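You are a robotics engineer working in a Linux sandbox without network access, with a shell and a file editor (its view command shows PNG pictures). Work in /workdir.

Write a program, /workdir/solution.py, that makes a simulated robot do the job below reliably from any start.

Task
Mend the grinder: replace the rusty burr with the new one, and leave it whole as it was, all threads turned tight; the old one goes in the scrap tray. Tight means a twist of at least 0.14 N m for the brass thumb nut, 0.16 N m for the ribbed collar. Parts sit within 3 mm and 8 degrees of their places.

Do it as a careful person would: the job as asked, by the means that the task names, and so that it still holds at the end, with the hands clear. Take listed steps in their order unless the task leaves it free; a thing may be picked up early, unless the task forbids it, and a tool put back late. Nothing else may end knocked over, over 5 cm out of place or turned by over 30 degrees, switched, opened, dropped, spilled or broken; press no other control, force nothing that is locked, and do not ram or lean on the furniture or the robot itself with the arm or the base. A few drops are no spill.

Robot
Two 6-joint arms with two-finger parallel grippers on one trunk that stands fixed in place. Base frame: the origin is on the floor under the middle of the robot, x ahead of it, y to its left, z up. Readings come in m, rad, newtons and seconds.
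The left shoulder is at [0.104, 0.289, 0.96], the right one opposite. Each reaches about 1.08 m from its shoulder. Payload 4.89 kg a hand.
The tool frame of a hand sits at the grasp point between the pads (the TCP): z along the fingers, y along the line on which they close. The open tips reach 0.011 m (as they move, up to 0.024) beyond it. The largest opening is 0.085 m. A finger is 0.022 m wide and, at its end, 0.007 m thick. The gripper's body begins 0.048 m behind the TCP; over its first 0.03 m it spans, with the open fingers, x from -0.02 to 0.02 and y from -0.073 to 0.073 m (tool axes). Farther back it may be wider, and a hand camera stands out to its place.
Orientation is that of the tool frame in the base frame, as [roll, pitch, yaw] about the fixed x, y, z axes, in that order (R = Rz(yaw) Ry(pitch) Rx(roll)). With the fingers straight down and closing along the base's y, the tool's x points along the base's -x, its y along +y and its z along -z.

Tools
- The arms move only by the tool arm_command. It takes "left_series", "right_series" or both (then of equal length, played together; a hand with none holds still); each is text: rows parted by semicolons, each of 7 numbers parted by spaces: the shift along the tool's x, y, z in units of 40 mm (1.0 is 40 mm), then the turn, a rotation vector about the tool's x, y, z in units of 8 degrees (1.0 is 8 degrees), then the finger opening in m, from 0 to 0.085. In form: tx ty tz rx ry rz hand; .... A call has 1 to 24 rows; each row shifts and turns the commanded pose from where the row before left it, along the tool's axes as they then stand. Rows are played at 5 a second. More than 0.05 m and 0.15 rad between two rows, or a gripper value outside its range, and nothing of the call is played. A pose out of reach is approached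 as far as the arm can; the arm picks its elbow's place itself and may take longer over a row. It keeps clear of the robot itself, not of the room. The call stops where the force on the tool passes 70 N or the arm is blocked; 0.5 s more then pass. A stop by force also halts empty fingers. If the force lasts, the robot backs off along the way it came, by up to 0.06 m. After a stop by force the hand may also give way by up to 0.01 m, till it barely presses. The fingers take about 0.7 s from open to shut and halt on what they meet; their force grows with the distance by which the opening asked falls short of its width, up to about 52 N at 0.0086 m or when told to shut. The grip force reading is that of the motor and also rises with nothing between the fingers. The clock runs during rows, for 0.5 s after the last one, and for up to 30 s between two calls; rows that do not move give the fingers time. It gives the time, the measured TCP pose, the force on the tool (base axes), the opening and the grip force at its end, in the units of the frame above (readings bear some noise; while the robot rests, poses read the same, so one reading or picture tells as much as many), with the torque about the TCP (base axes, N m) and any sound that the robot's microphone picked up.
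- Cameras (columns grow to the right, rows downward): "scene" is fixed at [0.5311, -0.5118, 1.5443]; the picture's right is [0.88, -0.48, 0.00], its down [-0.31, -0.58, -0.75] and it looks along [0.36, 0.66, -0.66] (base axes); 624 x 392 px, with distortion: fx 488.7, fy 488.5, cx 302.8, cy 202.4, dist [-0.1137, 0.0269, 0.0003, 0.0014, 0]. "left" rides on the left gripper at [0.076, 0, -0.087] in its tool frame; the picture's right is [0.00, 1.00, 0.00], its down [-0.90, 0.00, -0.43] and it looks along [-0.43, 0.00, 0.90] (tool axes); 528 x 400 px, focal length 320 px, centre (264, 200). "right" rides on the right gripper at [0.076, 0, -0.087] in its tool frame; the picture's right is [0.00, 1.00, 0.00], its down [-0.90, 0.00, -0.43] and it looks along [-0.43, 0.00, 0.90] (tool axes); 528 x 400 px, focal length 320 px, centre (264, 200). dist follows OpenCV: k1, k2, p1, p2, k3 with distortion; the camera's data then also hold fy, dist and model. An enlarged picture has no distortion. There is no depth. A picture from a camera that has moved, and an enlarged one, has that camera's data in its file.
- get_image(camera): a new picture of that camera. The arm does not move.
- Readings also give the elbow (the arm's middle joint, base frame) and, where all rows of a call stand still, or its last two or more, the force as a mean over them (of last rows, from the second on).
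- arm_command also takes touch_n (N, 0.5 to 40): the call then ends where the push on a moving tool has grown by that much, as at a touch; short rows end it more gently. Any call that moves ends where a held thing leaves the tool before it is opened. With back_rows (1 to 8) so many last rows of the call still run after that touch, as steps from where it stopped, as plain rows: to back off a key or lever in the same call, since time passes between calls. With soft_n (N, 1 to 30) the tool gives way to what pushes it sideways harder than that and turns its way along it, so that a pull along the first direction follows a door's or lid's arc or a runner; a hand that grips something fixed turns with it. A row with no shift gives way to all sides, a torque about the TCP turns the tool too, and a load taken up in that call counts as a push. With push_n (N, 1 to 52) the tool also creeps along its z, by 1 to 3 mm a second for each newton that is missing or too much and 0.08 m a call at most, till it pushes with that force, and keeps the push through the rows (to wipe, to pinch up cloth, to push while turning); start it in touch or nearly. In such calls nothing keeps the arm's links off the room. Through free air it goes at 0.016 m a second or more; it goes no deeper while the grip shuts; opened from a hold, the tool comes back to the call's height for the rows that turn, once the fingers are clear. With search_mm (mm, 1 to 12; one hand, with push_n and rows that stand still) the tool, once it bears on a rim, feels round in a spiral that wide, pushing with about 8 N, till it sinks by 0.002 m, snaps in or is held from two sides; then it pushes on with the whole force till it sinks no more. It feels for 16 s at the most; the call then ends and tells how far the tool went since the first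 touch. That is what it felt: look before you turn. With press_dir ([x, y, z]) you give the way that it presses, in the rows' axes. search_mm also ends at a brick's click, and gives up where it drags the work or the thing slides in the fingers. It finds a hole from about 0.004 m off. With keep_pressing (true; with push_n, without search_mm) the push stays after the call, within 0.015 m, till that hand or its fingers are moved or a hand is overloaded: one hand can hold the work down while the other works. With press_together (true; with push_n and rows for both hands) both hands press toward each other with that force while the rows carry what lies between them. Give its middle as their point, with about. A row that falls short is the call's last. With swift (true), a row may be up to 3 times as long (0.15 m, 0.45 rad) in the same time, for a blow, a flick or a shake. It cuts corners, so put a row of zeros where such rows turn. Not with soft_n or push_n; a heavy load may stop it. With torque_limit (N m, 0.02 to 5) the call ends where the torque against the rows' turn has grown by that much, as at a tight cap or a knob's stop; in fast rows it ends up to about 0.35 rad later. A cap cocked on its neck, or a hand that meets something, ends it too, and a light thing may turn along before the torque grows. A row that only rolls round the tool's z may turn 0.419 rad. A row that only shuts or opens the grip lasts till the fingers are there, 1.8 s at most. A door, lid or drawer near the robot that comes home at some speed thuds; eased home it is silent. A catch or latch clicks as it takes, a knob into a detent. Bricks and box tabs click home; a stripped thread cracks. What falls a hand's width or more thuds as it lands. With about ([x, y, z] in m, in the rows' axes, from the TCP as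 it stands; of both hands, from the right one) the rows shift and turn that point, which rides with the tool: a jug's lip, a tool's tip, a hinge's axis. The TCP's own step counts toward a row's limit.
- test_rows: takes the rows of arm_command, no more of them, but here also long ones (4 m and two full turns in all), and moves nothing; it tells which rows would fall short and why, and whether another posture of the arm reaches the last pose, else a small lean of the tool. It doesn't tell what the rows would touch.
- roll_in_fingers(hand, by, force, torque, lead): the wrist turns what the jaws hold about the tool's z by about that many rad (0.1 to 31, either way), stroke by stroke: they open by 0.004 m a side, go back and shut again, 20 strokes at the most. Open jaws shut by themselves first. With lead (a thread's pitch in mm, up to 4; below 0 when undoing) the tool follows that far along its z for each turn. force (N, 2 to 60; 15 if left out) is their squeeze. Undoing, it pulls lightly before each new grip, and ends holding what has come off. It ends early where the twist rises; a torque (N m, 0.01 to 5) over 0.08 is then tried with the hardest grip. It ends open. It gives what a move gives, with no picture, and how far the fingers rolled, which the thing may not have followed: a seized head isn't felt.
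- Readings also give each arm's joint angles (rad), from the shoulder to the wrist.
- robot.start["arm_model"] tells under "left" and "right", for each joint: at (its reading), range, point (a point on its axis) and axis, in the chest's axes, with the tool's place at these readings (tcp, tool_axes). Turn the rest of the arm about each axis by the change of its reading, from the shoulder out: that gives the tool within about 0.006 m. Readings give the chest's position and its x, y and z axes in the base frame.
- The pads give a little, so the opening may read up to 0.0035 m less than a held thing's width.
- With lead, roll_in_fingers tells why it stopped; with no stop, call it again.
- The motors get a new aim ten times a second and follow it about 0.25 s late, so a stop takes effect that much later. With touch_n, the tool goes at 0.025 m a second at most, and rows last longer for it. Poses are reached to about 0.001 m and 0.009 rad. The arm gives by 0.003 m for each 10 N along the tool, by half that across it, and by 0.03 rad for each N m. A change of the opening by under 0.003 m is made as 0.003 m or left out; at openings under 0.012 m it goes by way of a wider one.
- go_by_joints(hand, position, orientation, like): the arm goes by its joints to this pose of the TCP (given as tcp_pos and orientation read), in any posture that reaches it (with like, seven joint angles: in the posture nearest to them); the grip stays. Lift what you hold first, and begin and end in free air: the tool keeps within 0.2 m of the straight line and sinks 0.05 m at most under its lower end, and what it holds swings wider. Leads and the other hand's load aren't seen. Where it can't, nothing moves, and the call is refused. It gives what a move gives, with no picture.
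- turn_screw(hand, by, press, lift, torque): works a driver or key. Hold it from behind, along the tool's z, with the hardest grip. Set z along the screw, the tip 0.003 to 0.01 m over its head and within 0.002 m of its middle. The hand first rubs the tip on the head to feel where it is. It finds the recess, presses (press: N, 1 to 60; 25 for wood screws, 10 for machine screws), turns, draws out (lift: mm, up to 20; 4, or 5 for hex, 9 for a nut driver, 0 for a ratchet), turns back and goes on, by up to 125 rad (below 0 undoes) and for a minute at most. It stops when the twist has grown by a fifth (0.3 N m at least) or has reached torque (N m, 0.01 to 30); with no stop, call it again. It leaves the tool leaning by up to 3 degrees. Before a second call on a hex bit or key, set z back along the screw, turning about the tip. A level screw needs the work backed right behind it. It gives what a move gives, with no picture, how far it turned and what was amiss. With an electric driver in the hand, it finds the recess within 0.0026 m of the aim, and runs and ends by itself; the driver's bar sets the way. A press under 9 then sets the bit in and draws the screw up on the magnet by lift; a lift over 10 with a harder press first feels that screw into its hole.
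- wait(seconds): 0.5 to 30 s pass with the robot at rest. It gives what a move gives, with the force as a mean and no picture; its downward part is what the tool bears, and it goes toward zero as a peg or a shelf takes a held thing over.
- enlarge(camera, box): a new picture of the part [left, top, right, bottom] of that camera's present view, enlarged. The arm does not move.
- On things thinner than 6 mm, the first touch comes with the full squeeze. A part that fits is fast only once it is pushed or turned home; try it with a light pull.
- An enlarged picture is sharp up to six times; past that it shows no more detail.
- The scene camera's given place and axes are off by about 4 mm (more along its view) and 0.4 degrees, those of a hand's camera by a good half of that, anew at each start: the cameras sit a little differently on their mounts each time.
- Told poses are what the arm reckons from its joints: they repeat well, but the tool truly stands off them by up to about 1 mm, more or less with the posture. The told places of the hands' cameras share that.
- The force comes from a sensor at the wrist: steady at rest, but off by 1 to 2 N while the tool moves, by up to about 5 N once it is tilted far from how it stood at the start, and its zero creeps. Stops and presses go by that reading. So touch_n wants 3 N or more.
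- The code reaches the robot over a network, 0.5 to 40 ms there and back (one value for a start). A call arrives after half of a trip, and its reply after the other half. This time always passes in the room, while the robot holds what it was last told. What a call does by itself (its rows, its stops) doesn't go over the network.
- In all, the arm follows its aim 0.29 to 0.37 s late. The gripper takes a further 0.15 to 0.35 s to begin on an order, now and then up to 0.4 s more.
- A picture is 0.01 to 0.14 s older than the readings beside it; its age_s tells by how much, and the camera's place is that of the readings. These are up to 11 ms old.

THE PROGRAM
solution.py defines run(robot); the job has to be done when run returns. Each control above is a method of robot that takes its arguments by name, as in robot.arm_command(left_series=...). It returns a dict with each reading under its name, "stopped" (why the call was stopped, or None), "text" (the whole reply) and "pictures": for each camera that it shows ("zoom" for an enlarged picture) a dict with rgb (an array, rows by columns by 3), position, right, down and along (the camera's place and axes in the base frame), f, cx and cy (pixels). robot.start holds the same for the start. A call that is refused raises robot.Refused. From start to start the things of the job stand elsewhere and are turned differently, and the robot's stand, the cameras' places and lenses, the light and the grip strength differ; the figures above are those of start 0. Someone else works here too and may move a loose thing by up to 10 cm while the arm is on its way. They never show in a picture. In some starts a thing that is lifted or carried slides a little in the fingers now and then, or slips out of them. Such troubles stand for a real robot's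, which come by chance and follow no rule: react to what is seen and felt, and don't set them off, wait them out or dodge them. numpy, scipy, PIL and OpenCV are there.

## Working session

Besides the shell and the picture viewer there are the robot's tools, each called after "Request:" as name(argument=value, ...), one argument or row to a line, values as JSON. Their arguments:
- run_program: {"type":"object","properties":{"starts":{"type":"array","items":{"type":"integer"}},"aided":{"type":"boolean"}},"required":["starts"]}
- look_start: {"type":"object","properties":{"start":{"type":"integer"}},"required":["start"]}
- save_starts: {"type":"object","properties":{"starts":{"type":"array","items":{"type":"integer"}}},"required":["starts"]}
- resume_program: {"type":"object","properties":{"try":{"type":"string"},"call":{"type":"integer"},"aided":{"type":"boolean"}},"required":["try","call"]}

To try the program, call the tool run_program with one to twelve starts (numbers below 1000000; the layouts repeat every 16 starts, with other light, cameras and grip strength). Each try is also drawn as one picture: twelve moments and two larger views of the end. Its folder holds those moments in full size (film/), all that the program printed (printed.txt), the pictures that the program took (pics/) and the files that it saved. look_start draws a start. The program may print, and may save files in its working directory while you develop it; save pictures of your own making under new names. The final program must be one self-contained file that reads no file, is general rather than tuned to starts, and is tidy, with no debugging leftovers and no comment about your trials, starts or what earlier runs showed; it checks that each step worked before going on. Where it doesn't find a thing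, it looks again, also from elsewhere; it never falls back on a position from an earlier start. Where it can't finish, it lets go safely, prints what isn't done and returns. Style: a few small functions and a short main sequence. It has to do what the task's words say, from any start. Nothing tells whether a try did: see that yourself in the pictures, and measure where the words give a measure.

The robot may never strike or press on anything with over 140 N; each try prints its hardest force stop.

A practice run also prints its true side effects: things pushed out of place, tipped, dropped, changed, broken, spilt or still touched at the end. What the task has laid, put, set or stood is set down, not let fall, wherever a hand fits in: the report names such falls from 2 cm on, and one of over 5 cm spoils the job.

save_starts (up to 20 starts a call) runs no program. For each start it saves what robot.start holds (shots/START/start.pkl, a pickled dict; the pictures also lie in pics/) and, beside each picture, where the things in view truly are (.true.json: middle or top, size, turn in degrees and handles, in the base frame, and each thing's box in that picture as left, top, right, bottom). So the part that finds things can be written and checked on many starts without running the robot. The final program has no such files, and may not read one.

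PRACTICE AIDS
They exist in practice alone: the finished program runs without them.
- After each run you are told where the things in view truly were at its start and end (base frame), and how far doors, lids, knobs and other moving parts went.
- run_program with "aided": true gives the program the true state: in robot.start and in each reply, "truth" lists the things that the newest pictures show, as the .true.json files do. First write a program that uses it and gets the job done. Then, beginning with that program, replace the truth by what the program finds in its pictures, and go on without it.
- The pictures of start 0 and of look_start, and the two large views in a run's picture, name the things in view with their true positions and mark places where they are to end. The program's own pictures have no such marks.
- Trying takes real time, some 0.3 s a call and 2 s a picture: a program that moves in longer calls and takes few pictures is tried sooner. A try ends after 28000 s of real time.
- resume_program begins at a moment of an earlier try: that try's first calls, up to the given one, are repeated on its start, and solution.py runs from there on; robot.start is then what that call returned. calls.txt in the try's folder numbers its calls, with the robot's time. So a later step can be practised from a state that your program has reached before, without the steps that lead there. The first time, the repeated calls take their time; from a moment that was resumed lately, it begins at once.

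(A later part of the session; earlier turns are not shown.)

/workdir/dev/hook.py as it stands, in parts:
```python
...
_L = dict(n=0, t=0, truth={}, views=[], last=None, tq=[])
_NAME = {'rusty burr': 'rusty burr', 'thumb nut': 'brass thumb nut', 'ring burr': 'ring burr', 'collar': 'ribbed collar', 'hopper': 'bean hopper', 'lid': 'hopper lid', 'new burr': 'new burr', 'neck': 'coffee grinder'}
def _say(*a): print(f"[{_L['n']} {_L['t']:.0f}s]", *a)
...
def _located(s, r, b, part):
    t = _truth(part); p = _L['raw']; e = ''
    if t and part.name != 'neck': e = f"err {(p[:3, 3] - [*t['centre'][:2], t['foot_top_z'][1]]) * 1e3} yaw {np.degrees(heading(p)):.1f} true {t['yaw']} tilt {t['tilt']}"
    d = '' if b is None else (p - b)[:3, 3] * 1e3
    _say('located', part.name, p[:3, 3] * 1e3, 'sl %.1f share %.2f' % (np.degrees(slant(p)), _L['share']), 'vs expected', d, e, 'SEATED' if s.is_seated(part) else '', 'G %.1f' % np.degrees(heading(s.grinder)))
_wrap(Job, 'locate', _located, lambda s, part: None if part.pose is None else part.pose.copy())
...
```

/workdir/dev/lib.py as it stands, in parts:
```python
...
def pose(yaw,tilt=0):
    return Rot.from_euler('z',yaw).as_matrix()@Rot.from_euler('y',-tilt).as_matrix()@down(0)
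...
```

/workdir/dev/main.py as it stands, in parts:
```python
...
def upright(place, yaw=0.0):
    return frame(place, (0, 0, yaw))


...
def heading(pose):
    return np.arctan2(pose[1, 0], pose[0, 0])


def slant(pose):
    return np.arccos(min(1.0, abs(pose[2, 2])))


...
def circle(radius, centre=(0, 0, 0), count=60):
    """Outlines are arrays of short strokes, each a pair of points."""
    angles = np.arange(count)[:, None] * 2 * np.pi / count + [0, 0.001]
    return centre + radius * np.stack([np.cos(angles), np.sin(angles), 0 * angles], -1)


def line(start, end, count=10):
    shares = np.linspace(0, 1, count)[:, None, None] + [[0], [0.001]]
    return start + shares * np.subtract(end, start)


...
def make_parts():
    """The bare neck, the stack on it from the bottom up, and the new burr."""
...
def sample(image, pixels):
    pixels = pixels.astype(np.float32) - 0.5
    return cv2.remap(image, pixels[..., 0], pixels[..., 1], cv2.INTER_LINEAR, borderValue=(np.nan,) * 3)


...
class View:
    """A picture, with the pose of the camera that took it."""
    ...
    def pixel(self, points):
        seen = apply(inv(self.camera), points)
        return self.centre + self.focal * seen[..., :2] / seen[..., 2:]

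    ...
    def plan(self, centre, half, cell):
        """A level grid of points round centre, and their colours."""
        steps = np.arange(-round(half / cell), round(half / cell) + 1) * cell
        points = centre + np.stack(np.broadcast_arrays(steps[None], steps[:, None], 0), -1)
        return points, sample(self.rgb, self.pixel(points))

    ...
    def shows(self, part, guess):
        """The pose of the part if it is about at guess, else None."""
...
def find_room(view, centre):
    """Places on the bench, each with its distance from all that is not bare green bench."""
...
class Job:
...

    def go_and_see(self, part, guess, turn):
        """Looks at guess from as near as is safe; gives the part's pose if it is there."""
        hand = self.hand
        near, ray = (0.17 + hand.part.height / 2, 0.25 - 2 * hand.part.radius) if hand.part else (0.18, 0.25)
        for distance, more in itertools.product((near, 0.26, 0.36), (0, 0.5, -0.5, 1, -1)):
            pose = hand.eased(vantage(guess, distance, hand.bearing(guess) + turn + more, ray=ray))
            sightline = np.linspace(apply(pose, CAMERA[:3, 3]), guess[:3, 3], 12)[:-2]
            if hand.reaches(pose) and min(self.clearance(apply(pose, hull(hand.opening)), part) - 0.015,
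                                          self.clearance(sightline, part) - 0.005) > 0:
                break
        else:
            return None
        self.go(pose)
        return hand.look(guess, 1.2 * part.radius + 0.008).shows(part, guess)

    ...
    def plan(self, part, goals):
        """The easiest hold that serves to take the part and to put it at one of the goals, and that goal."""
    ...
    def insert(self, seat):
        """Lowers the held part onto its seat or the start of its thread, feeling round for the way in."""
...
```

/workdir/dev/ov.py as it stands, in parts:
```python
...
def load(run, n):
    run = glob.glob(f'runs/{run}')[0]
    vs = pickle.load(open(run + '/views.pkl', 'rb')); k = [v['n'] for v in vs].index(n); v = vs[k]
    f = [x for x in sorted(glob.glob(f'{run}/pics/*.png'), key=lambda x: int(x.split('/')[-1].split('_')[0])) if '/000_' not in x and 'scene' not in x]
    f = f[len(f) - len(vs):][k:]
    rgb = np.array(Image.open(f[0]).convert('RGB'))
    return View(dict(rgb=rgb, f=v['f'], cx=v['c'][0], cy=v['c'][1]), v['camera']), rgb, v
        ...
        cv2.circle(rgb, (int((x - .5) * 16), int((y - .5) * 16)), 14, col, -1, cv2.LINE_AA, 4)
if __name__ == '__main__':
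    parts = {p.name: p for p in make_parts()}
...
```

```bash
cd /workdir; f() { cut -c1-175 | sed 's/vs expected/d/; s/located //'; }; echo 22; sed -n '/put_aside thumb nut/,/there is nothing/p' runs/019_start22/printed.txt | f; echo 27; sed -n '/mount thumb nut/,/searching/p' runs/019_start27/printed.txt | f; echo 16;  sed -n '/mount ring burr/,/mount collar/p' runs/019_start16/printed.txt | f
```

```text
22
[102 246s] ===== put_aside thumb nut
[107 253s] thumb nut [727.61 238.26 879.51] sl 0.7 share 0.93 d [ 0.43 -0.22  0.51] err [-0.39  0.26  0.51] yaw -137.0 true -137.0 tilt 0 SEATED G -137.2
[110 331s]   roll -31 rolled -15.359 z 0.8931 F [-0.2, -0.4, -0.3] 
[111 399s]   roll -31 rolled -12.566 z 0.8953 F [0.2, 0.0, -0.1] 
[112 465s]   roll -31 rolled -12.566 z 0.9024 F [0.0, 0.0, -0.6] it has come off its thread and is still held
[114 467s]   took thumb nut tilt 0 op 0.0204 ff 49.8
[119 477s]   hold thumb nut in tool [-0.   -0.   11.93] changed [0. 0. 0.] turn 0.0 share 0.88 op 0.0204 ff 49.6
[121 480s]   lower gap 0.8 F [0.1, -0.2, 1.0] True
[125 483s] thumb nut [877.48 108.41 754.38] sl 0.5 share 0.98 d [ 0.23  0.04 -0.38] err [-0.52  0.41  0.38] yaw -136.8 true -137.0 tilt 0  G -137.2
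[125 483s] ===== scrap rusty burr
[130 491s] rusty burr [727.44 238.48 865.3 ] sl 0.3 share 0.80 d [-0.17  0.22  0.3 ] err [-0.56  0.48  0.3 ] yaw -137.8 true -137.0 tilt 0 SEATED G -136.8
[134 499s]   took rusty burr tilt 0 op 0.0168 ff 50.2
[140 506s]   hold rusty burr in tool [-0.94 -0.57 10.  ] changed [ 1.09  0.29 -1.73] turn 2.0 share 0.58 op 0.0168 ff 49.5
[142 509s]   lower gap 2.1 F [0.0, -0.3, 0.8] True
[146 513s] rusty burr [788.56   1.81 774.36] sl 0.4 share 1.00 d [ 1.86  0.22 -1.77] err [-0.44  0.81  0.36] yaw -134.3 true -134.0 tilt 0  G -136.8
[146 513s] ===== mount new burr
[150 518s] new burr [580.21  49.   770.71] sl 0.3 share 1.00 d [-0.16  0.04  0.15] err [-0.79  1.    0.71] yaw -125.8 true 144.0 tilt 0  G -136.8
[153 524s]   took new burr tilt 0 op 0.0168 ff 50.1
[157 529s] neck [727.33 238.25 849.71] sl 0.3 share 0.93 d [-0.12 -0.23  0.91]  SEATED G -136.8
[161 532s]   hold new burr in tool [-0.71 -0.65 11.28] changed [ 1.66  0.28 -2.31] turn 2.4 share 0.65 op 0.0168 ff 49.6
[163 534s]   lower gap 43.3 F [-0.9, -0.9, 0.4] True
[165 537s]   lower gap 43.6 F [0.2, -0.1, 1.2] True
[167 539s]   lower gap 29.1 F [-0.9, 0.5, 0.3] True
[169 542s]   lower gap 30.4 F [-0.2, 0.4, 0.4] True
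[171 544s]   lower gap 29.2 F [-0.8, 0.2, 0.6] True
[173 546s]   lower gap 29.2 F [-0.7, -0.1, 0.1] True
[175 548s]   lower gap 30.3 F [-1.2, 0.4, -0.3] True
[177 551s]   lower gap 28.9 F [-0.9, -0.2, -1.1] True
[179 553s]   lower gap 28.3 F [-1.3, 0.6, -1.4] True
[181 555s]   lower gap 29.7 F [-0.8, -0.2, -0.4] True
[183 558s]   lower gap 2.7 F [-0.7, 0.3, 0.8] True
[185 560s]   lower gap 3.7 F [-3.3, 2.5, -1.8] True
[187 563s]   lower gap 4.6 F [-0.9, -0.4, -0.4] True
[189 565s]   lower gap 2.7 F [-1.0, 1.1, 0.4] True
the new burr does not go in
[189 565s] RECOVER holding new burr [0.7263, 0.238, 0.877] ff 49.4
[197 578s]   hold new burr in tool [ 0.95 -0.37  8.98] changed [-1.99  0.27  1.83] turn 2.0 share 0.77 op 0.0168 ff 49.7
[199 580s]   lower gap 0.8 F [0.2, 0.3, 1.5] True
[203 584s] new burr [578.33 228.14 770.5 ] sl 0.3 share 1.00 d [ 0.44  0.17 -0.29] err [-0.67  0.14  0.5 ] yaw -124.9 true 145.0 tilt 0  G -137.4
[206 590s]   took new burr tilt 0 op 0.0168 ff 49.6
[210 595s] neck [727.45 238.31 849.84] sl 0.3 share 0.91 d [0.12 0.06 0.13]  SEATED G -137.4
[214 598s]   hold new burr in tool [-0.24  0.39 10.8 ] changed [0. 0. 0.] turn 0.0 share 0.77 op 0.0168 ff 50.0
[216 602s]   lower gap 0.3 F [0.1, -0.3, 1.2] True
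[220 606s] new burr [726.98 238.13 865.61] sl 0.2 share 0.91 d [-0.66 -0.3   0.01] err [-1.02  0.13  0.61] yaw -136.7 true 133.0 tilt 0 SEATED G -136.8
[220 606s] ===== mount thumb nut
[223 609s] thumb nut [877.6  108.42 754.4 ] sl 0.5 share 0.98 d [0.12 0.01 0.02] err [-0.4   0.42  0.4 ] yaw -136.8 true -137.0 tilt 0  G -136.8
[226 615s]   took thumb nut tilt 0 op 0.0204 ff 50.2
[229 619s] new burr [726.97 238.2  865.66] sl 0.2 share 0.90 d [-0.01  0.07  0.05] err [-1.03  0.2   0.66] yaw -136.8 true 133.0 tilt 0 SEATED G -136.8
[232 622s]   hold thumb nut in tool [-1.27  0.64 11.3 ] changed [0. 0. 0.] turn 0.0 share 0.84 op 0.0204 ff 49.5
[234 625s]   lower gap -0.5 F [2.3, -0.1, -5.5] True
[235 646s]   roll 31 rolled 2.443 z 0.9026 F [-0.4, 0.2, 0.5] the grip shut on nothing
[252 664s]   bears False [0.01, 0.01, -0.01, 0.01, 0.02, 0.02, 0.0, 0.01, 0.01, 0.01, 0.0, 0.0, -0.01, -0.01, 0.01, 0.01, 0.0] z 0.9027
[256 668s]     no thumb nut [726.97 238.2  879.51] share 0.42
[258 670s]     no thumb nut [726.97 238.2  879.51] share 0.38
[260 672s]     searching thumb nut ([0.683, 0.234, 0.842], [0.835, 0.849], 'tilt', 180, 'yaw', 104.0)
[275 679s]     searching thumb nut ([0.683, 0.234, 0.842], [0.835, 0.849], 'tilt', 180, 'yaw', 104.0)
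[281 681s]     no thumb nut [683.77 235.   879.51] share 0.44
[286 683s]     sighted thumb nut [682.53 234.61 851.1 ] share 0.99
[290 685s] thumb nut [682.57 234.67 849.24] sl 0.4 share 0.76 d [-44.4   -3.53 -30.26] err [-0.43  0.67  0.24] yaw -136.8 true 104.0 tilt 180  G -136.8
[293 690s]   took thumb nut tilt 0 op 0.0204 ff 49.7
[296 694s] new burr [727.09 238.36 865.68] sl 0.1 share 0.89 d [0.12 0.16 0.02] err [-0.91  0.36  0.68] yaw -136.8 true 133.0 tilt 0 SEATED G -136.8
[299 696s]   hold thumb nut in tool [-0.14  0.2  11.56] changed [0. 0. 0.] turn 0.0 share 0.58 op 0.0204 ff 49.8
[301 699s]   lower gap -5.6 F [-0.2, 0.4, -0.2] False
there is nothing under the thumb nut
27
[169 532s] ===== mount thumb nut
[172 536s] thumb nut [577.68 150.55 755.12] sl 0.2 share 0.99 d [-0.26 -0.05  0.23] err [-0.32  0.55  1.12] yaw -70.3 true -68.0 tilt 0  G -70.0
[175 542s]   took thumb nut tilt 0 op 0.0208 ff 43.0
[178 546s] new burr [758.53 140.09 866.26] sl 0.1 share 0.84 d [-0.02 -0.03 -0.04] err [-0.47  1.09  1.26] yaw 19.4 true 110.0 tilt 0 SEATED G -70.0
[181 549s]   hold thumb nut in tool [ 0.44  0.89 11.37] changed [0. 0. 0.] turn 0.0 share 0.50 op 0.0208 ff 43.6
[183 551s]   lower gap 3.4 F [-0.9, 0.9, 0.7] True
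[185 554s]   lower gap 2.1 F [-0.9, 1.0, 0.5] True
[187 556s]   lower gap 4.3 F [-0.5, 1.3, 0.3] True
[189 558s]   lower gap 3.8 F [-0.7, 0.7, 1.0] True
[191 560s]   lower gap 0.7 F [1.4, 1.8, -0.6] True
[192 582s]   roll 31 rolled 2.443 z 0.9004 F [-0.5, 0.5, 0.4] the grip shut on nothing
[209 599s]   bears False [-0.01, 0.0, 0.0, -0.01, 0.0, 0.0, -0.01, -0.01, -0.01, -0.01, -0.01, -0.01, -0.03, -0.02, -0.02, -0.03, -0.02] z 0.9005
[213 603s]     no thumb nut [758.53 140.09 880.27] share 0.36
[215 605s]     no thumb nut [758.53 140.09 880.27] share 0.36
[217 608s]     searching thumb nut ([0.7, 0.163, 0.846], [0.833, 0.858], 'tilt', 90, 'yaw', 93.0)
16
[195 729s] ===== mount ring burr
[198 734s] ring burr [775.86 -73.34 764.62] sl 0.1 share 0.91 d [ 0.15 -0.04 -0.1 ] err [ 0.86  0.66 -0.38] yaw -90.3 true -70.0 tilt 0  G -69.2
[201 740s]   took ring burr tilt 0 op 0.0405 ff 47.4
[204 745s] thumb nut [896.18 196.71 879.42] sl 0.8 share 0.89 d [-0.04  0.17  0.28] err [0.18 0.71 0.42] yaw -69.2 true 128.0 tilt 0 SEATED G -69.2
[208 748s]   hold ring burr in tool [ 0.79  0.23 13.18] changed [0. 0. 0.] turn 0.0 share 0.91 op 0.0405 ff 47.7
[210 752s]   lower gap 6.0 F [-0.2, 0.2, 1.6] True
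[212 754s]   lower gap 6.1 F [-0.6, -0.2, 1.0] True
[214 756s]   lower gap 5.9 F [0.0, 0.3, 1.2] True
[216 758s]   lower gap 6.0 F [0.1, 0.1, 1.7] True
[218 760s]   lower gap 5.8 F [-0.6, 0.5, 1.2] True
[220 763s]   lower gap 6.0 F [-0.2, 1.1, 1.2] True
[222 765s]   lower gap 5.8 F [-0.9, 0.3, 1.8] True
[224 767s]   lower gap 5.7 F [0.1, 0.4, 0.1] True
[226 769s]   lower gap 5.6 F [-0.3, -0.2, 1.3] True
[228 771s]   lower gap 6.4 F [2.2, -0.4, 0.2] True
[230 773s]   lower gap 5.6 F [2.0, 0.1, 0.7] True
[232 775s]   lower gap 6.5 F [-0.9, 0.8, -0.1] True
[234 778s]   lower gap 5.6 F [1.1, -0.1, 0.3] True
[236 780s]   lower gap 5.4 F [0.6, 0.4, 0.4] True
the ring burr does not go in
[236 780s] RECOVER holding ring burr [0.8963, 0.196, 0.8785] ff 47.4
[244 793s]   hold ring burr in tool [ 0.79  0.23 13.18] changed [0. 0. 0.] turn 0.0 share 0.86 op 0.0405 ff 47.1
[246 796s]   lower gap -0.4 F [-0.4, -0.2, 1.7] True
[250 800s] ring burr [745.9  -33.94 764.71] sl 0.1 share 0.90 d [-0.13 -0.19  0.08] err [ 0.9   0.06 -0.29] yaw -67.1 true -68.0 tilt 0  G -69.8
[253 806s]   took ring burr tilt 0 op 0.0408 ff 47.9
[256 810s] thumb nut [896.04 196.81 879.12] sl 0.6 share 0.89 d [-0.14  0.11 -0.3 ] err [0.04 0.81 0.12] yaw -69.2 true 128.0 tilt 0 SEATED G -69.8
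[260 813s]   hold ring burr in tool [ 0.15  0.18 13.49] changed [0. 0. 0.] turn 0.0 share 0.93 op 0.0408 ff 48.7
[262 818s]   lower gap -0.5 F [-0.1, 0.1, 1.0] True
[266 821s] ring burr [895.8  196.73 859.94] sl 0.3 share 0.69 d [ 0.26 -0.05  0.43] err [ 0.8   0.73 -0.06] yaw -69.2 true -70.0 tilt 0 SEATED G -69.4
[266 821s] ===== mount collar
```

```bash
cd /workdir; f() { cut -c1-175 | sed 's/vs expected/d/; s/located //'; }; grep -B2 -A2 "fingers met" runs/019_start24/printed.txt | f | head -20; echo; grep -h "hold \|lower gap" runs/019_*/printed.txt | awk '/hold/{h=$0; next} h{print h, "|", $5, $6; h=""}' | grep -v "changed \[0. 0. 0.\]" | sed 's/in tool//; s/op .*|/gap/' | cut -d']' -f2- | sort | cut -c1-120 | awk '{print}' | head -70
```

```text
[211 743s] ===== mount collar
[214 746s] collar [690.84  98.02 778.66] sl 0.2 share 0.79 d [ 0.09  0.04 -0.19] err [-0.16  1.02  1.66] yaw -139.0 true -139.0 tilt 0  G -139.2
the fingers met something on their way to the collar
[216 750s] RECOVER holding None [0.6909, 0.0985, 0.784] ff 0.6
[220 753s] collar [690.81  97.92 778.55] sl 0.2 share 0.96 d [-0.02 -0.1  -0.11] err [-0.19  0.92  1.55] yaw -139.0 true -139.0 tilt 0  G -139.2
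the fingers met something on their way to the collar
[222 757s] RECOVER holding None [0.6906, 0.0981, 0.7843] ff 0.1
[226 760s] collar [690.63  97.98 778.47] sl 0.2 share 0.75 d [-0.18  0.06 -0.08] err [-0.37  0.98  1.47] yaw -139.0 true -139.0 tilt 0  G -139.2
the fingers met something on their way to the collar
[228 764s] RECOVER holding None [0.6911, 0.0976, 0.7832] ff 0.0
[232 768s] collar [690.78  97.65 778.53] sl 0.1 share 0.72 d [ 0.15 -0.33  0.06] err [-0.22  0.65  1.53] yaw -139.0 true -139.0 tilt 0  G -139.2

   hold collar  [ 0.21  0.23 -3.41] changed [-0.21 -0.28  1.11] turn 0.1 share 0.86 gap -1.4 F
   hold collar  [ 0.25 -0.84 -4.64] changed [-1.04  0.26  2.74] turn 1.6 share 0.65 gap -3.0 F
   hold collar  [-0.  0. -4.] changed [ 0.29 -0.03  2.32] turn 0.6 share 0.88 gap 1.2 F
   hold collar  [-0.  0. -4.] changed [ 0.32 -0.03  3.  ] turn 0.1 share 0.90 gap 0.5 F
   hold collar  [-0.  0. -4.] changed [-0.08  0.04  3.31] turn 0.5 share 0.74 gap 1.1 F
   hold collar  [-0.  0. -4.] changed [0.53 0.03 2.35] turn 0.1 share 0.83 gap 1.2 F
   hold collar  [-0. -0. -4.] changed [ 0.5  -0.06  3.42] turn 1.6 share 0.83 gap 0.1 F
   hold collar  [-0. -0. -4.] changed [ 0.58 -0.01  1.95] turn 1.3 share 0.86 gap 0.7 F
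   hold collar  [-0. -0. -4.] changed [ 0.58 -0.01  2.  ] turn 0.5 share 0.78 gap 1.3 F
   hold collar  [-0. -0. -4.] changed [-0.72 -0.1   2.45] turn 1.2 share 0.80 gap 0.6 F
   hold collar  [-0. -0. -4.] changed [0.17 0.08 1.86] turn 1.0 share 0.85 gap 0.9 F
   hold collar  [-0. -0. -4.] changed [0.44 0.05 2.98] turn 0.2 share 0.91 gap 1.2 F
   hold collar  [-0. -0. -4.] changed [0.75 0.05 1.66] turn 0.2 share 0.68 gap 0.3 F
   hold collar  [-0.33  0.56 -3.84] changed [-0.43 -0.52  1.08] turn 0.2 share 0.83 gap -0.9 F
   hold collar  [-0.44 -0.31 -4.76] changed [-0.23  0.31  0.9 ] turn 0.1 share 0.82 gap -1.4 F
   hold collar  [-0.98  0.7  -3.39] changed [-0.09 -0.63  0.89] turn 0.0 share 0.63 gap -0.5 F
   hold hopper  [  0.01 -39.74  -1.07] changed [0.69 0.15 0.74] turn 0.2 share 0.70 gap -0.5 F
   hold hopper  [  0.01 -39.81  -1.58] changed [0.81 0.05 0.89] turn 0.0 share 0.66 gap 0.3 F
   hold hopper  [  0.05 -40.06  -1.71] changed [-0.26  0.26  1.15] turn 0.4 share 0.71 gap 0.2 F
   hold hopper  [  0.19 -39.61  -1.29] changed [-0.35  0.03  0.9 ] turn 0.1 share 0.64 gap -0.7 F
   hold hopper  [  0.21 -39.49  -1.32] changed [-0.73 -0.13  1.04] turn 0.1 share 0.75 gap -0.7 F
   hold hopper  [  0.37 -40.74  -1.55] changed [-1.35  0.07  1.86] turn 0.7 share 0.62 gap 8.5 F
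   hold hopper  [  0.49 -39.96   0.1 ] changed [-0.44  0.22  1.37] turn 0.4 share 0.70 gap 0.2 F
   hold hopper  [  0.65 -40.48  -0.78] changed [-0.77  0.14  0.94] turn 0.7 share 0.56 gap -0.6 F
   hold hopper  [  0.8  -39.87  -1.25] changed [0.02 0.18 0.92] turn 0.1 share 0.77 gap -0.0 F
   hold hopper  [ -0.02 -40.39  -1.43] changed [0.61 0.08 1.23] turn 0.5 share 0.61 gap -0.0 F
   hold hopper  [ -0.07 -39.09  -1.65] changed [-0.14 -0.26  0.79] turn 0.2 share 0.77 gap 0.1 F
   hold hopper  [ -0.4  -40.68  -0.97] changed [0.05 0.13 3.98] turn 0.5 share 0.61 gap 9.9 F
   hold hopper  [ -0.41 -40.08  -1.47] changed [0.22 0.22 1.48] turn 0.3 share 0.65 gap -1.1 F
   hold hopper  [ -0.46 -39.59  -1.55] changed [0.94 0.19 1.06] turn 0.3 share 0.75 gap 0.9 F
   hold hopper  [ -0.69 -39.53  -1.47] changed [ 0.26 -0.06  1.05] turn 0.2 share 0.72 gap 0.3 F
   hold hopper  [ -1.41 -39.34  -2.17] changed [2.64 0.02 0.22] turn 1.4 share 0.74 gap 1.2 F
   hold lid  [ 0.5  -0.01 26.24] changed [-0.23  0.05 -0.44] turn 1.1 share 0.71 gap 0.7 F
   hold lid  [ 0.87  0.83 27.8 ] changed [-0.09 -0.62 -0.28] turn 1.1 share 0.78 gap 0.8 F
   hold lid  [-0.02 -0.72 26.73] changed [-0.08  0.68  0.34] turn 0.8 share 0.65 gap 0.3 F
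   hold new burr  [ 0.95 -0.37  8.98] changed [-1.99  0.27  1.83] turn 2.0 share 0.77 gap 0.8 F
   hold new burr  [-0.55  0.85 10.73] changed [ 0.83 -0.14 -0.91] turn 0.0 share 0.40 gap 27.9 F
   hold new burr  [-0.71 -0.65 11.28] changed [ 1.66  0.28 -2.31] turn 2.4 share 0.65 gap 43.3 F
   hold ring burr  [ 0.08 -1.14 12.19] changed [ 0.91  0.39 -0.8 ] turn 0.9 share 0.38 gap 1.8 F
   hold ring burr  [ 1.01  0.56 12.84] changed [-0.37 -0.49  1.16] turn 0.4 share 0.87 gap -0.7 F
   hold ring burr  [-0.16 -0.53 12.77] changed [-0.74  0.46  0.52] turn 0.7 share 0.83 gap 0.6 F
   hold rusty burr  [-0.94 -0.57 10.  ] changed [ 1.09  0.29 -1.73] turn 2.0 share 0.58 gap 2.1 F
   hold rusty burr  [-2.7  -0.18 12.16] changed [-1.82  0.11  6.43] turn 1.5 share 0.68 gap -2.1 F
   hold thumb nut  [ 0.04 -0.5  11.73] changed [-0.99  0.35  0.66] turn 0.1 share 0.32 gap -1.5 F
   hold thumb nut  [ 0.42 -0.4  12.41] changed [-0.94  0.35  0.46] turn 0.0 share 0.62 gap -0.9 F
   hold thumb nut  [-0.    0.   11.93] changed [-0.45 -0.03  3.69] turn 2.0 share 0.89 gap -0.5 F
   hold thumb nut  [-0.    0.   11.93] changed [0.04 0.   1.66] turn 0.8 share 0.91 gap -0.3 F
   hold thumb nut  [-0.   -0.   11.93] changed [-0.6  -0.11  3.09] turn 2.5 share 0.91 gap -1.2 F
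   hold thumb nut  [-0.   -0.   11.93] changed [-0.82  0.06  4.83] turn 1.9 share 0.91 gap -0.3 F
   hold thumb nut  [-0.   -0.   11.93] changed [0.07 0.03 2.06] turn 0.2 share 0.91 gap 0.0 F
   hold thumb nut  [-0.   -0.   11.93] changed [0.21 0.01 1.59] turn 0.2 share 0.87 gap 0.7 F
   hold thumb nut  [-0.16  0.77 12.03] changed [ 0.96  0.02 -1.25] turn 0.5 share 0.38 gap 4.5 F
```

```bash
cd /workdir; cat > dev/t8.py <<'EOF'
import sys, glob, pickle, numpy as np, cv2
sys.path.insert(0, 'dev')
from main import *
from ov import load
from PIL import Image
view, rgb, v = load('019_start25', 104)
G = np.array([0.85, 0.18, 0.74])
places, room = find_room(view, G)
pts, col = view.plan(G, 0.4, 0.002)
im = cv2.resize(np.nan_to_num(col).astype(np.uint8), None, fx=1.5, fy=1.5)
for p, r in zip(places, room):
    if r > 0.019: cv2.circle(im, tuple(int(x) for x in (p[:2] - pts[0, 0, :2]) / 0.002 * 1.5), 1, (255, 0, 255) if r > 0.035 else (0, 255, 255), -1)
Image.fromarray(np.hstack([im, cv2.resize(rgb, (int(528 * im.shape[0] / 400), im.shape[0]))])).save('dev/o.png')
EOF
python3 dev/t8.py; python3 dev/ov.py dev/o2.png 019_start16:198 019_start16:266 019_start24:232 019_start26:222
```

```text
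Traceback (most recent call last):
  File "/workdir/dev/t8.py", line 6, in <module>
    view, rgb, v = load('019_start25', 104)
                   ~~~~^^^^^^^^^^^^^^^^^^^^
  File "/workdir/dev/ov.py", line 8, in load
    vs = pickle.load(open(run + '/views.pkl', 'rb')); k = [v['n'] for v in vs].index(n); v = vs[k]
                                                          ~~~~~~~~~~~~~~~~~~~~~~~~~~^^^
ValueError: 104 is not in list
```

View /workdir/dev/o.png

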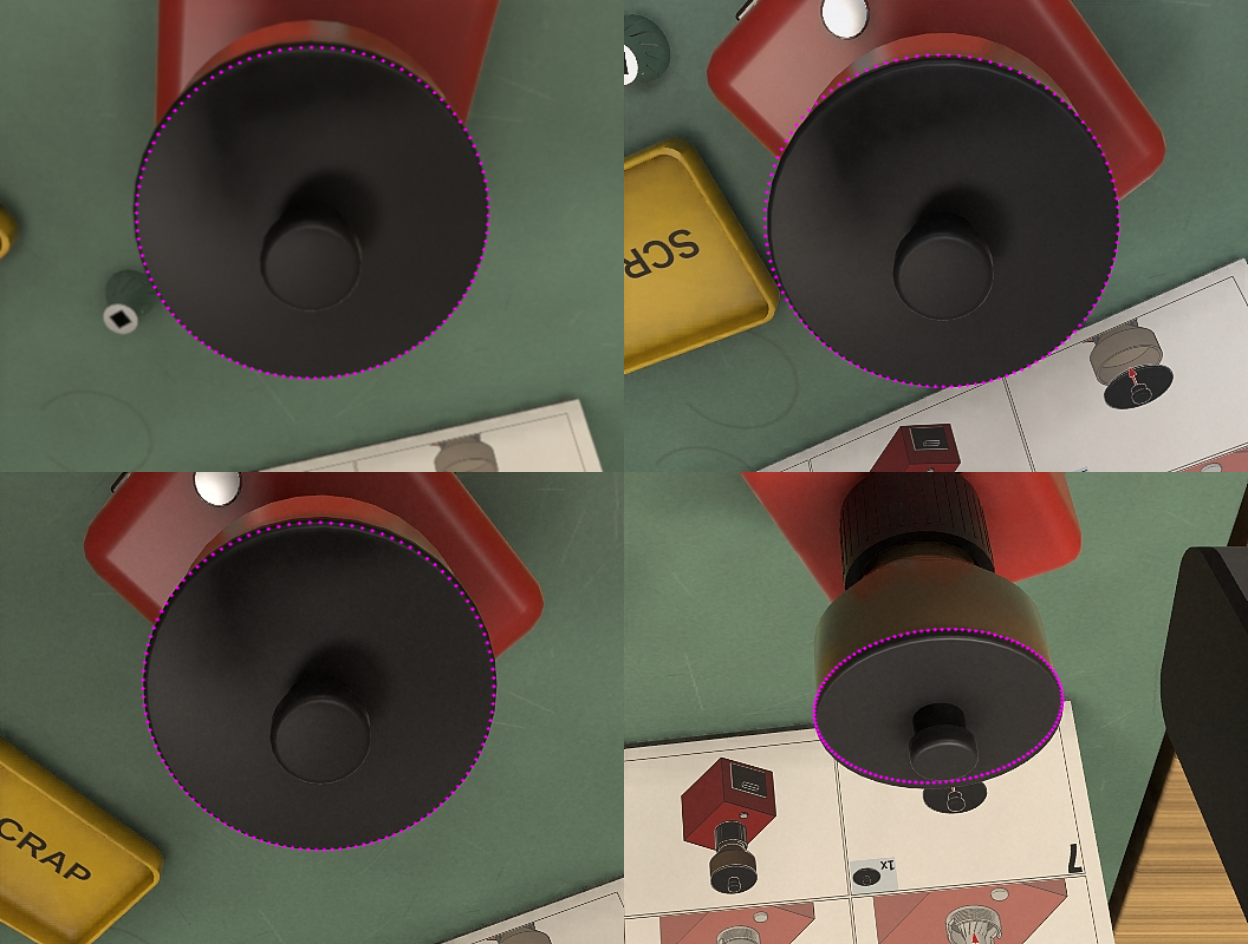

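View /workdir/dev/o2.png

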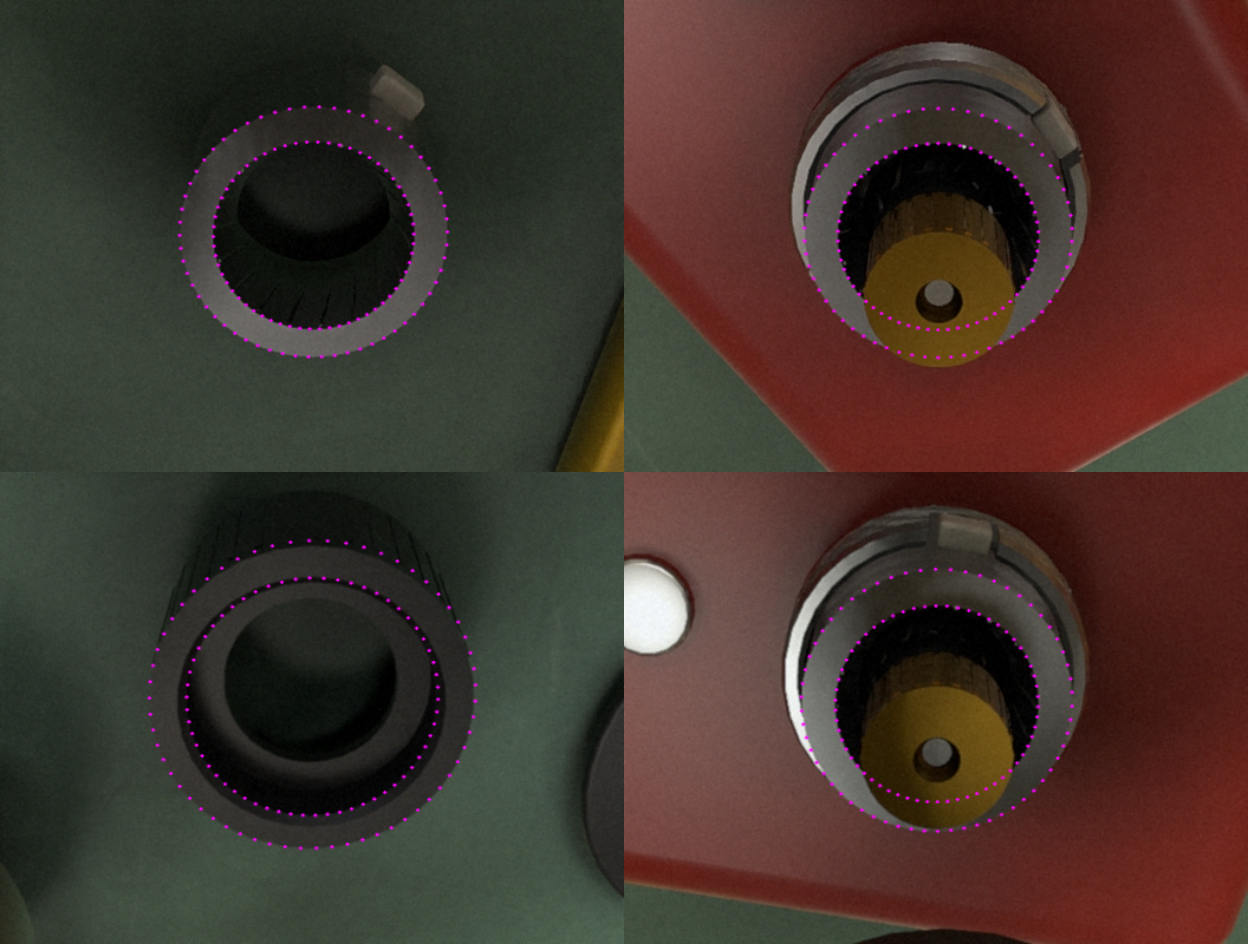

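```bash
cd /workdir; python3 - <<'EOF'
import pickle
print([(v['n'], v['by']) for v in pickle.load(open('/workdir/runs/019_start25/views.pkl', 'rb')) if 100 < v['n'] < 108])
EOF
sed -i 's/104/105/' dev/t8.py; python3 dev/t8.py
cat > dev/t9.py <<'EOF'
import sys, glob, pickle, numpy as np, cv2, os
sys.path.insert(0, 'dev')
from main import *
from ov import load
from PIL import Image
np.set_printoptions(precision=2, suppress=True, linewidth=200)
NAME = {'rusty burr': 'rusty burr', 'thumb nut': 'brass thumb nut', 'ring burr': 'ring burr', 'collar': 'ribbed collar', 'hopper': 'bean hopper', 'lid': 'hopper lid', 'new burr': 'new burr'}
def cases(name, runs='019_*'):
    for run in sorted(glob.glob('runs/' + runs)):
        for v in pickle.load(open(run + '/views.pkl', 'rb')):
            for nm, guess, fit, share, ok in v.get('shows', [])[-1:]:
                t = [t for t in v['truth'] or [] if t['name'] == NAME.get(name)]
                if nm == name and ok and v['by'] == 'go_and_see' and (t and t[0]['tilt'] == 0 or name == 'neck'):
                    yield run[5:], v['n'], load(run[5:], v['n'])[0], fit, t and t[0]
if __name__ == '__main__':
    rows = []
    for name, r0, r1 in (('collar', 0.019, 0.032), ('hopper', 0.033, 0.046)):
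        acc = []
        for run, n, view, fit, t in cases(name):
            cam = view.camera[:3, 3] - fit[:3, 3]; a0 = np.arctan2(cam[1], cam[0])
            a = a0 + np.linspace(0, 2 * np.pi, 360); r = np.linspace(r0, r1, 260)
            pts = fit[:3, 3] + np.stack([r[:, None] * np.cos(a), r[:, None] * np.sin(a), 0 * r[:, None] * a], -1)
            im = np.nan_to_num(sample(view.rgb, view.pixel(pts)))
            acc.append(norm(np.gradient(im, axis=0), axis=2).clip(0, 1.5))
        m = np.mean(acc, 0); m = np.uint8(255 * m / m.max()); m = cv2.cvtColor(cv2.resize(m, (720, 520)), cv2.COLOR_GRAY2RGB)
        for mm in range(int(r0 * 1000) + 1, int(r1 * 1000)):
            y = int((mm / 1000 - r0) / (r1 - r0) * 520); cv2.line(m, (0, y), (12, y), (255, 255, 0)); cv2.putText(m, str(mm), (14, y + 4), 0, 0.4, (255, 255, 0))
        rows.append(m); print(name, len(acc))
    Image.fromarray(np.hstack(rows)).save('dev/o2.png')
EOF
python3 dev/t9.py
```

```text
[(102, 'go_and_see'), (105, 'overlook'), (107, 'go_and_see')]
collar 47
hopper 45
```

View /workdir/dev/o.png

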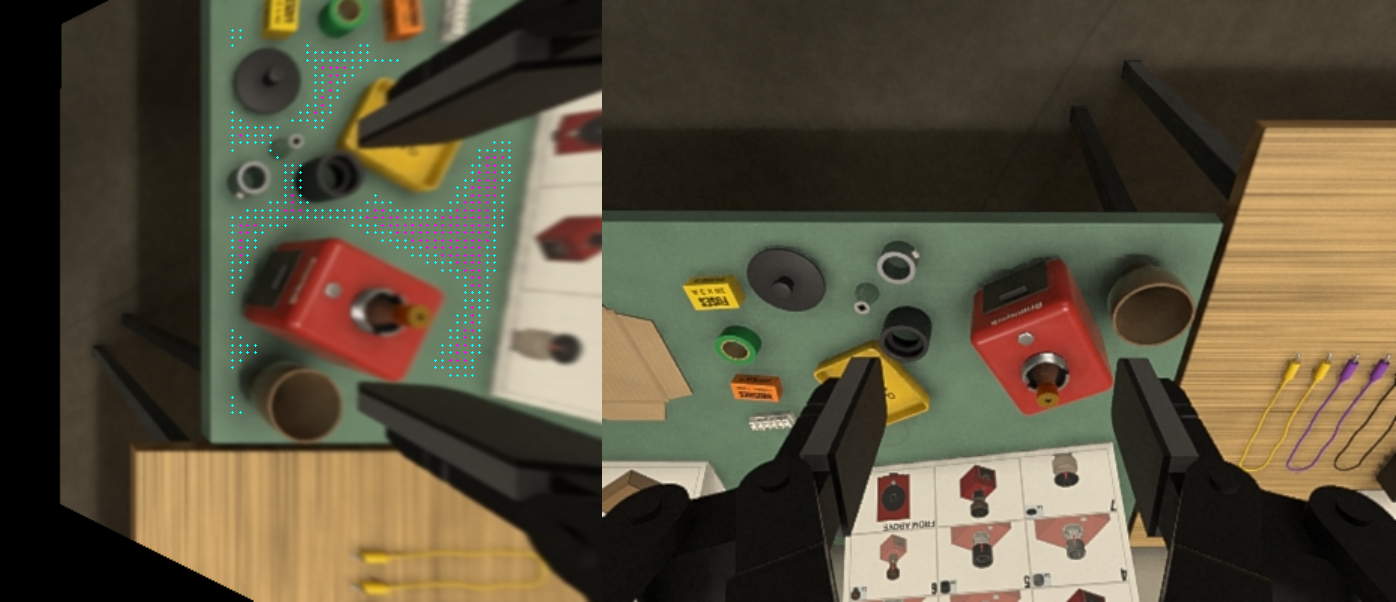

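View /workdir/dev/o2.png

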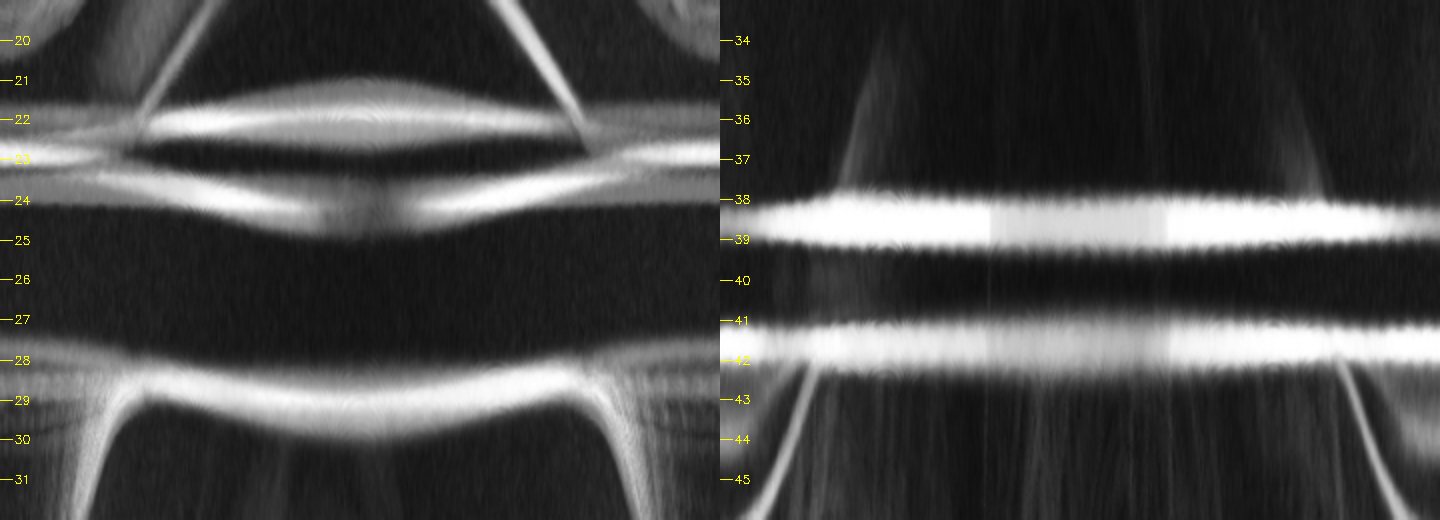

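```bash
cd /workdir; cat > dev/t10.py <<'EOF'
from t9 import *
import copy
parts = {p.name: p for p in make_parts()}
def err(pose, t): return (pose[:3, 3] - [*t['centre'][:2], t['foot_top_z'][1]]) * 1e3
off = {}
for name in ('thumb nut', 'new burr', 'rusty burr', 'ring burr'):
    for run, n, view, fit, t in cases(name): off.setdefault(run, []).append(err(fit, t))
off = {k: np.mean(v, 0) for k, v in off.items()}
last = {}
_fit = View.fit
def fit2(s, *a):
    r = _fit(s, *a); last.setdefault('all', []).append(r); return r
View.fit = fit2
def test(name, label, outline, key=None, C={}):
    part = copy.copy(parts[name]); part.outline = outline
    if name not in C: C[name] = list(cases(name))
    E = []
    for run, n, view, fit, t in C[name]:
        last['all'] = []
        p = view.shows(part, upright(fit[:3, 3] + np.random.default_rng(n).normal(0, 0.0005, 3), heading(fit)))
        if p is None: print('   miss', run, n, max(f[1] for f in last['all'])); continue
        sh = [f[1] for f in last['all'] if f[0] is p][0]
        E.append([*(err(p, t) - off[run]), np.degrees(slant(p)), sh * 100, t['foot_top_z'][1] > 0.85])
    E = np.array(E)
    for k in (0, 1):
        e = E[E[:, 5] == k][:, :5]
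        print(name, label, 'seated' if k else 'bench ', len(e), 'mean', e.mean(0), 'sd', e.std(0), 'min share %.0f' % e[:, 4].min())
if __name__ == '__main__':
    V = np.vstack
    print({k[4:]: v for k, v in off.items()})
    test('collar', 'A', parts['collar'].outline)
    test('collar', 'B', V([circle(0.0286), circle(0.0236)]))
    test('collar', 'C', V([circle(0.0286), circle(0.0236), circle(0.0223, (0, 0, -0.0014))]))
    test('collar', 'D', V([circle(0.0289, (0, 0, -0.0007)), circle(0.0237), circle(0.0223, (0, 0, -0.0014))]))
    test('collar', 'E', V([circle(0.0289, (0, 0, -0.001)), circle(0.0223, (0, 0, -0.002))]))
    test('hopper', 'A', parts['hopper'].outline)
    test('hopper', 'B', V([circle(0.0418), circle(0.0388)]))
    for n in ('thumb nut', 'new burr', 'rusty burr', 'ring burr'): test(n, 'A', parts[n].outline)
EOF
cd dev && sed -i "s#sys.path.insert(0, 'dev')#sys.path.insert(0, '/workdir/dev'); __import__('os').chdir('/workdir')#" t9.py && python3 t10.py
```

```text
{'start16': array([0.41, 0.46, 0.04]), 'start17': array([-0.11, -0.16,  0.64]), 'start19': array([-1.13,  0.22, -0.17]), 'start21': array([0.17, 0.03, 0.34]), 'start22': array([-0.7 ,  0.43,  0.56]), 'start23': array([ 0.05, -0.01,  0.63]), 'start24': array([-0.09,  0.36,  0.85]), 'start25': array([0.07, 0.43, 0.64]), 'start26': array([0.43, 0.34, 0.55]), 'start27': array([-0.27,  1.17,  1.15]), 'start30': array([ 0.13, -0.28,  0.67]), 'start18': array([-0.55, -0.13,  0.34])}
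collar A bench  21 mean [-0.24  0.38  0.85  0.17 94.33] sd [0.27 0.3  0.15 0.09 2.07] min share 89
collar A seated 26 mean [-0.35  0.14  0.76  0.17 95.  ] sd [0.29 0.32 0.17 0.08 1.92] min share 90
collar B bench  21 mean [-0.59  0.56  1.86  0.2  95.6 ] sd [0.26 0.31 0.17 0.12 2.3 ] min share 90
collar B seated 26 mean [-0.74  0.26  1.81  0.23 95.1 ] sd [0.3  0.35 0.18 0.11 2.52] min share 88
collar C bench  21 mean [-0.5   0.51  1.57  0.18 95.87] sd [0.26 0.31 0.17 0.11 1.84] min share 91
collar C seated 26 mean [-0.63  0.23  1.47  0.21 94.83] sd [0.3  0.34 0.17 0.13 2.69] min share 87
collar D bench  21 mean [-0.24  0.4   0.96  0.49 88.54] sd [0.27 0.3  0.14 0.15 1.46] min share 86
collar D seated 26 mean [-0.43  0.18  0.98  0.5  86.9 ] sd [0.31 0.32 0.18 0.18 2.32] min share 82
collar E bench  21 mean [-0.12  0.34  1.07  0.53 85.04] sd [0.29 0.29 0.12 0.22 3.43] min share 81
collar E seated 26 mean [-0.16  0.1   0.91  0.5  85.87] sd [0.34 0.3  0.19 0.15 3.21] min share 78
hopper A bench  19 mean [-0.4   0.2   0.74  0.2  99.74] sd [0.4  0.29 0.17 0.08 0.39] min share 99
hopper A seated 26 mean [-0.34  0.02  0.59  0.19 94.52] sd [0.26 0.37 0.23 0.1  8.45] min share 75
hopper B bench  19 mean [-0.05  0.09 -0.09  0.2  99.74] sd [0.39 0.3  0.18 0.08 0.39] min share 99
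hopper B seated 26 mean [-0.   -0.06 -0.24  0.18 94.42] sd [0.26 0.37 0.24 0.11 8.5 ] min share 75
thumb nut A bench  20 mean [ 0.1  -0.15 -0.08  0.23 98.22] sd [0.25 0.29 0.18 0.14 0.89] min share 97
thumb nut A seated 32 mean [-0.07  0.09  0.1   0.47 91.53] sd [0.24 0.26 0.19 0.17 3.13] min share 83
new burr A bench  23 mean [ -0.02  -0.06  -0.01   0.17 100.  ] sd [0.24 0.3  0.18 0.08 0.  ] min share 100
new burr A seated 29 mean [-0.2   0.01  0.28  0.28 89.72] sd [0.24 0.22 0.24 0.13 3.89] min share 80
rusty burr A bench  10 mean [ 0.2  -0.16 -0.5   0.23 98.7 ] sd [0.27 0.29 0.21 0.17 0.64] min share 98
rusty burr A seated 10 mean [ 0.11  0.14 -0.11  0.33 86.5 ] sd [0.09 0.29 0.16 0.18 4.54] min share 80
ring burr A bench  19 mean [ 0.27  0.   -0.29  0.23 91.54] sd [0.33 0.36 0.18 0.14 1.17] min share 89
ring burr A seated 25 mean [ 0.03  0.03 -0.16  0.42 75.44] sd [0.27 0.29 0.24 0.2  3.29] min share 69
```

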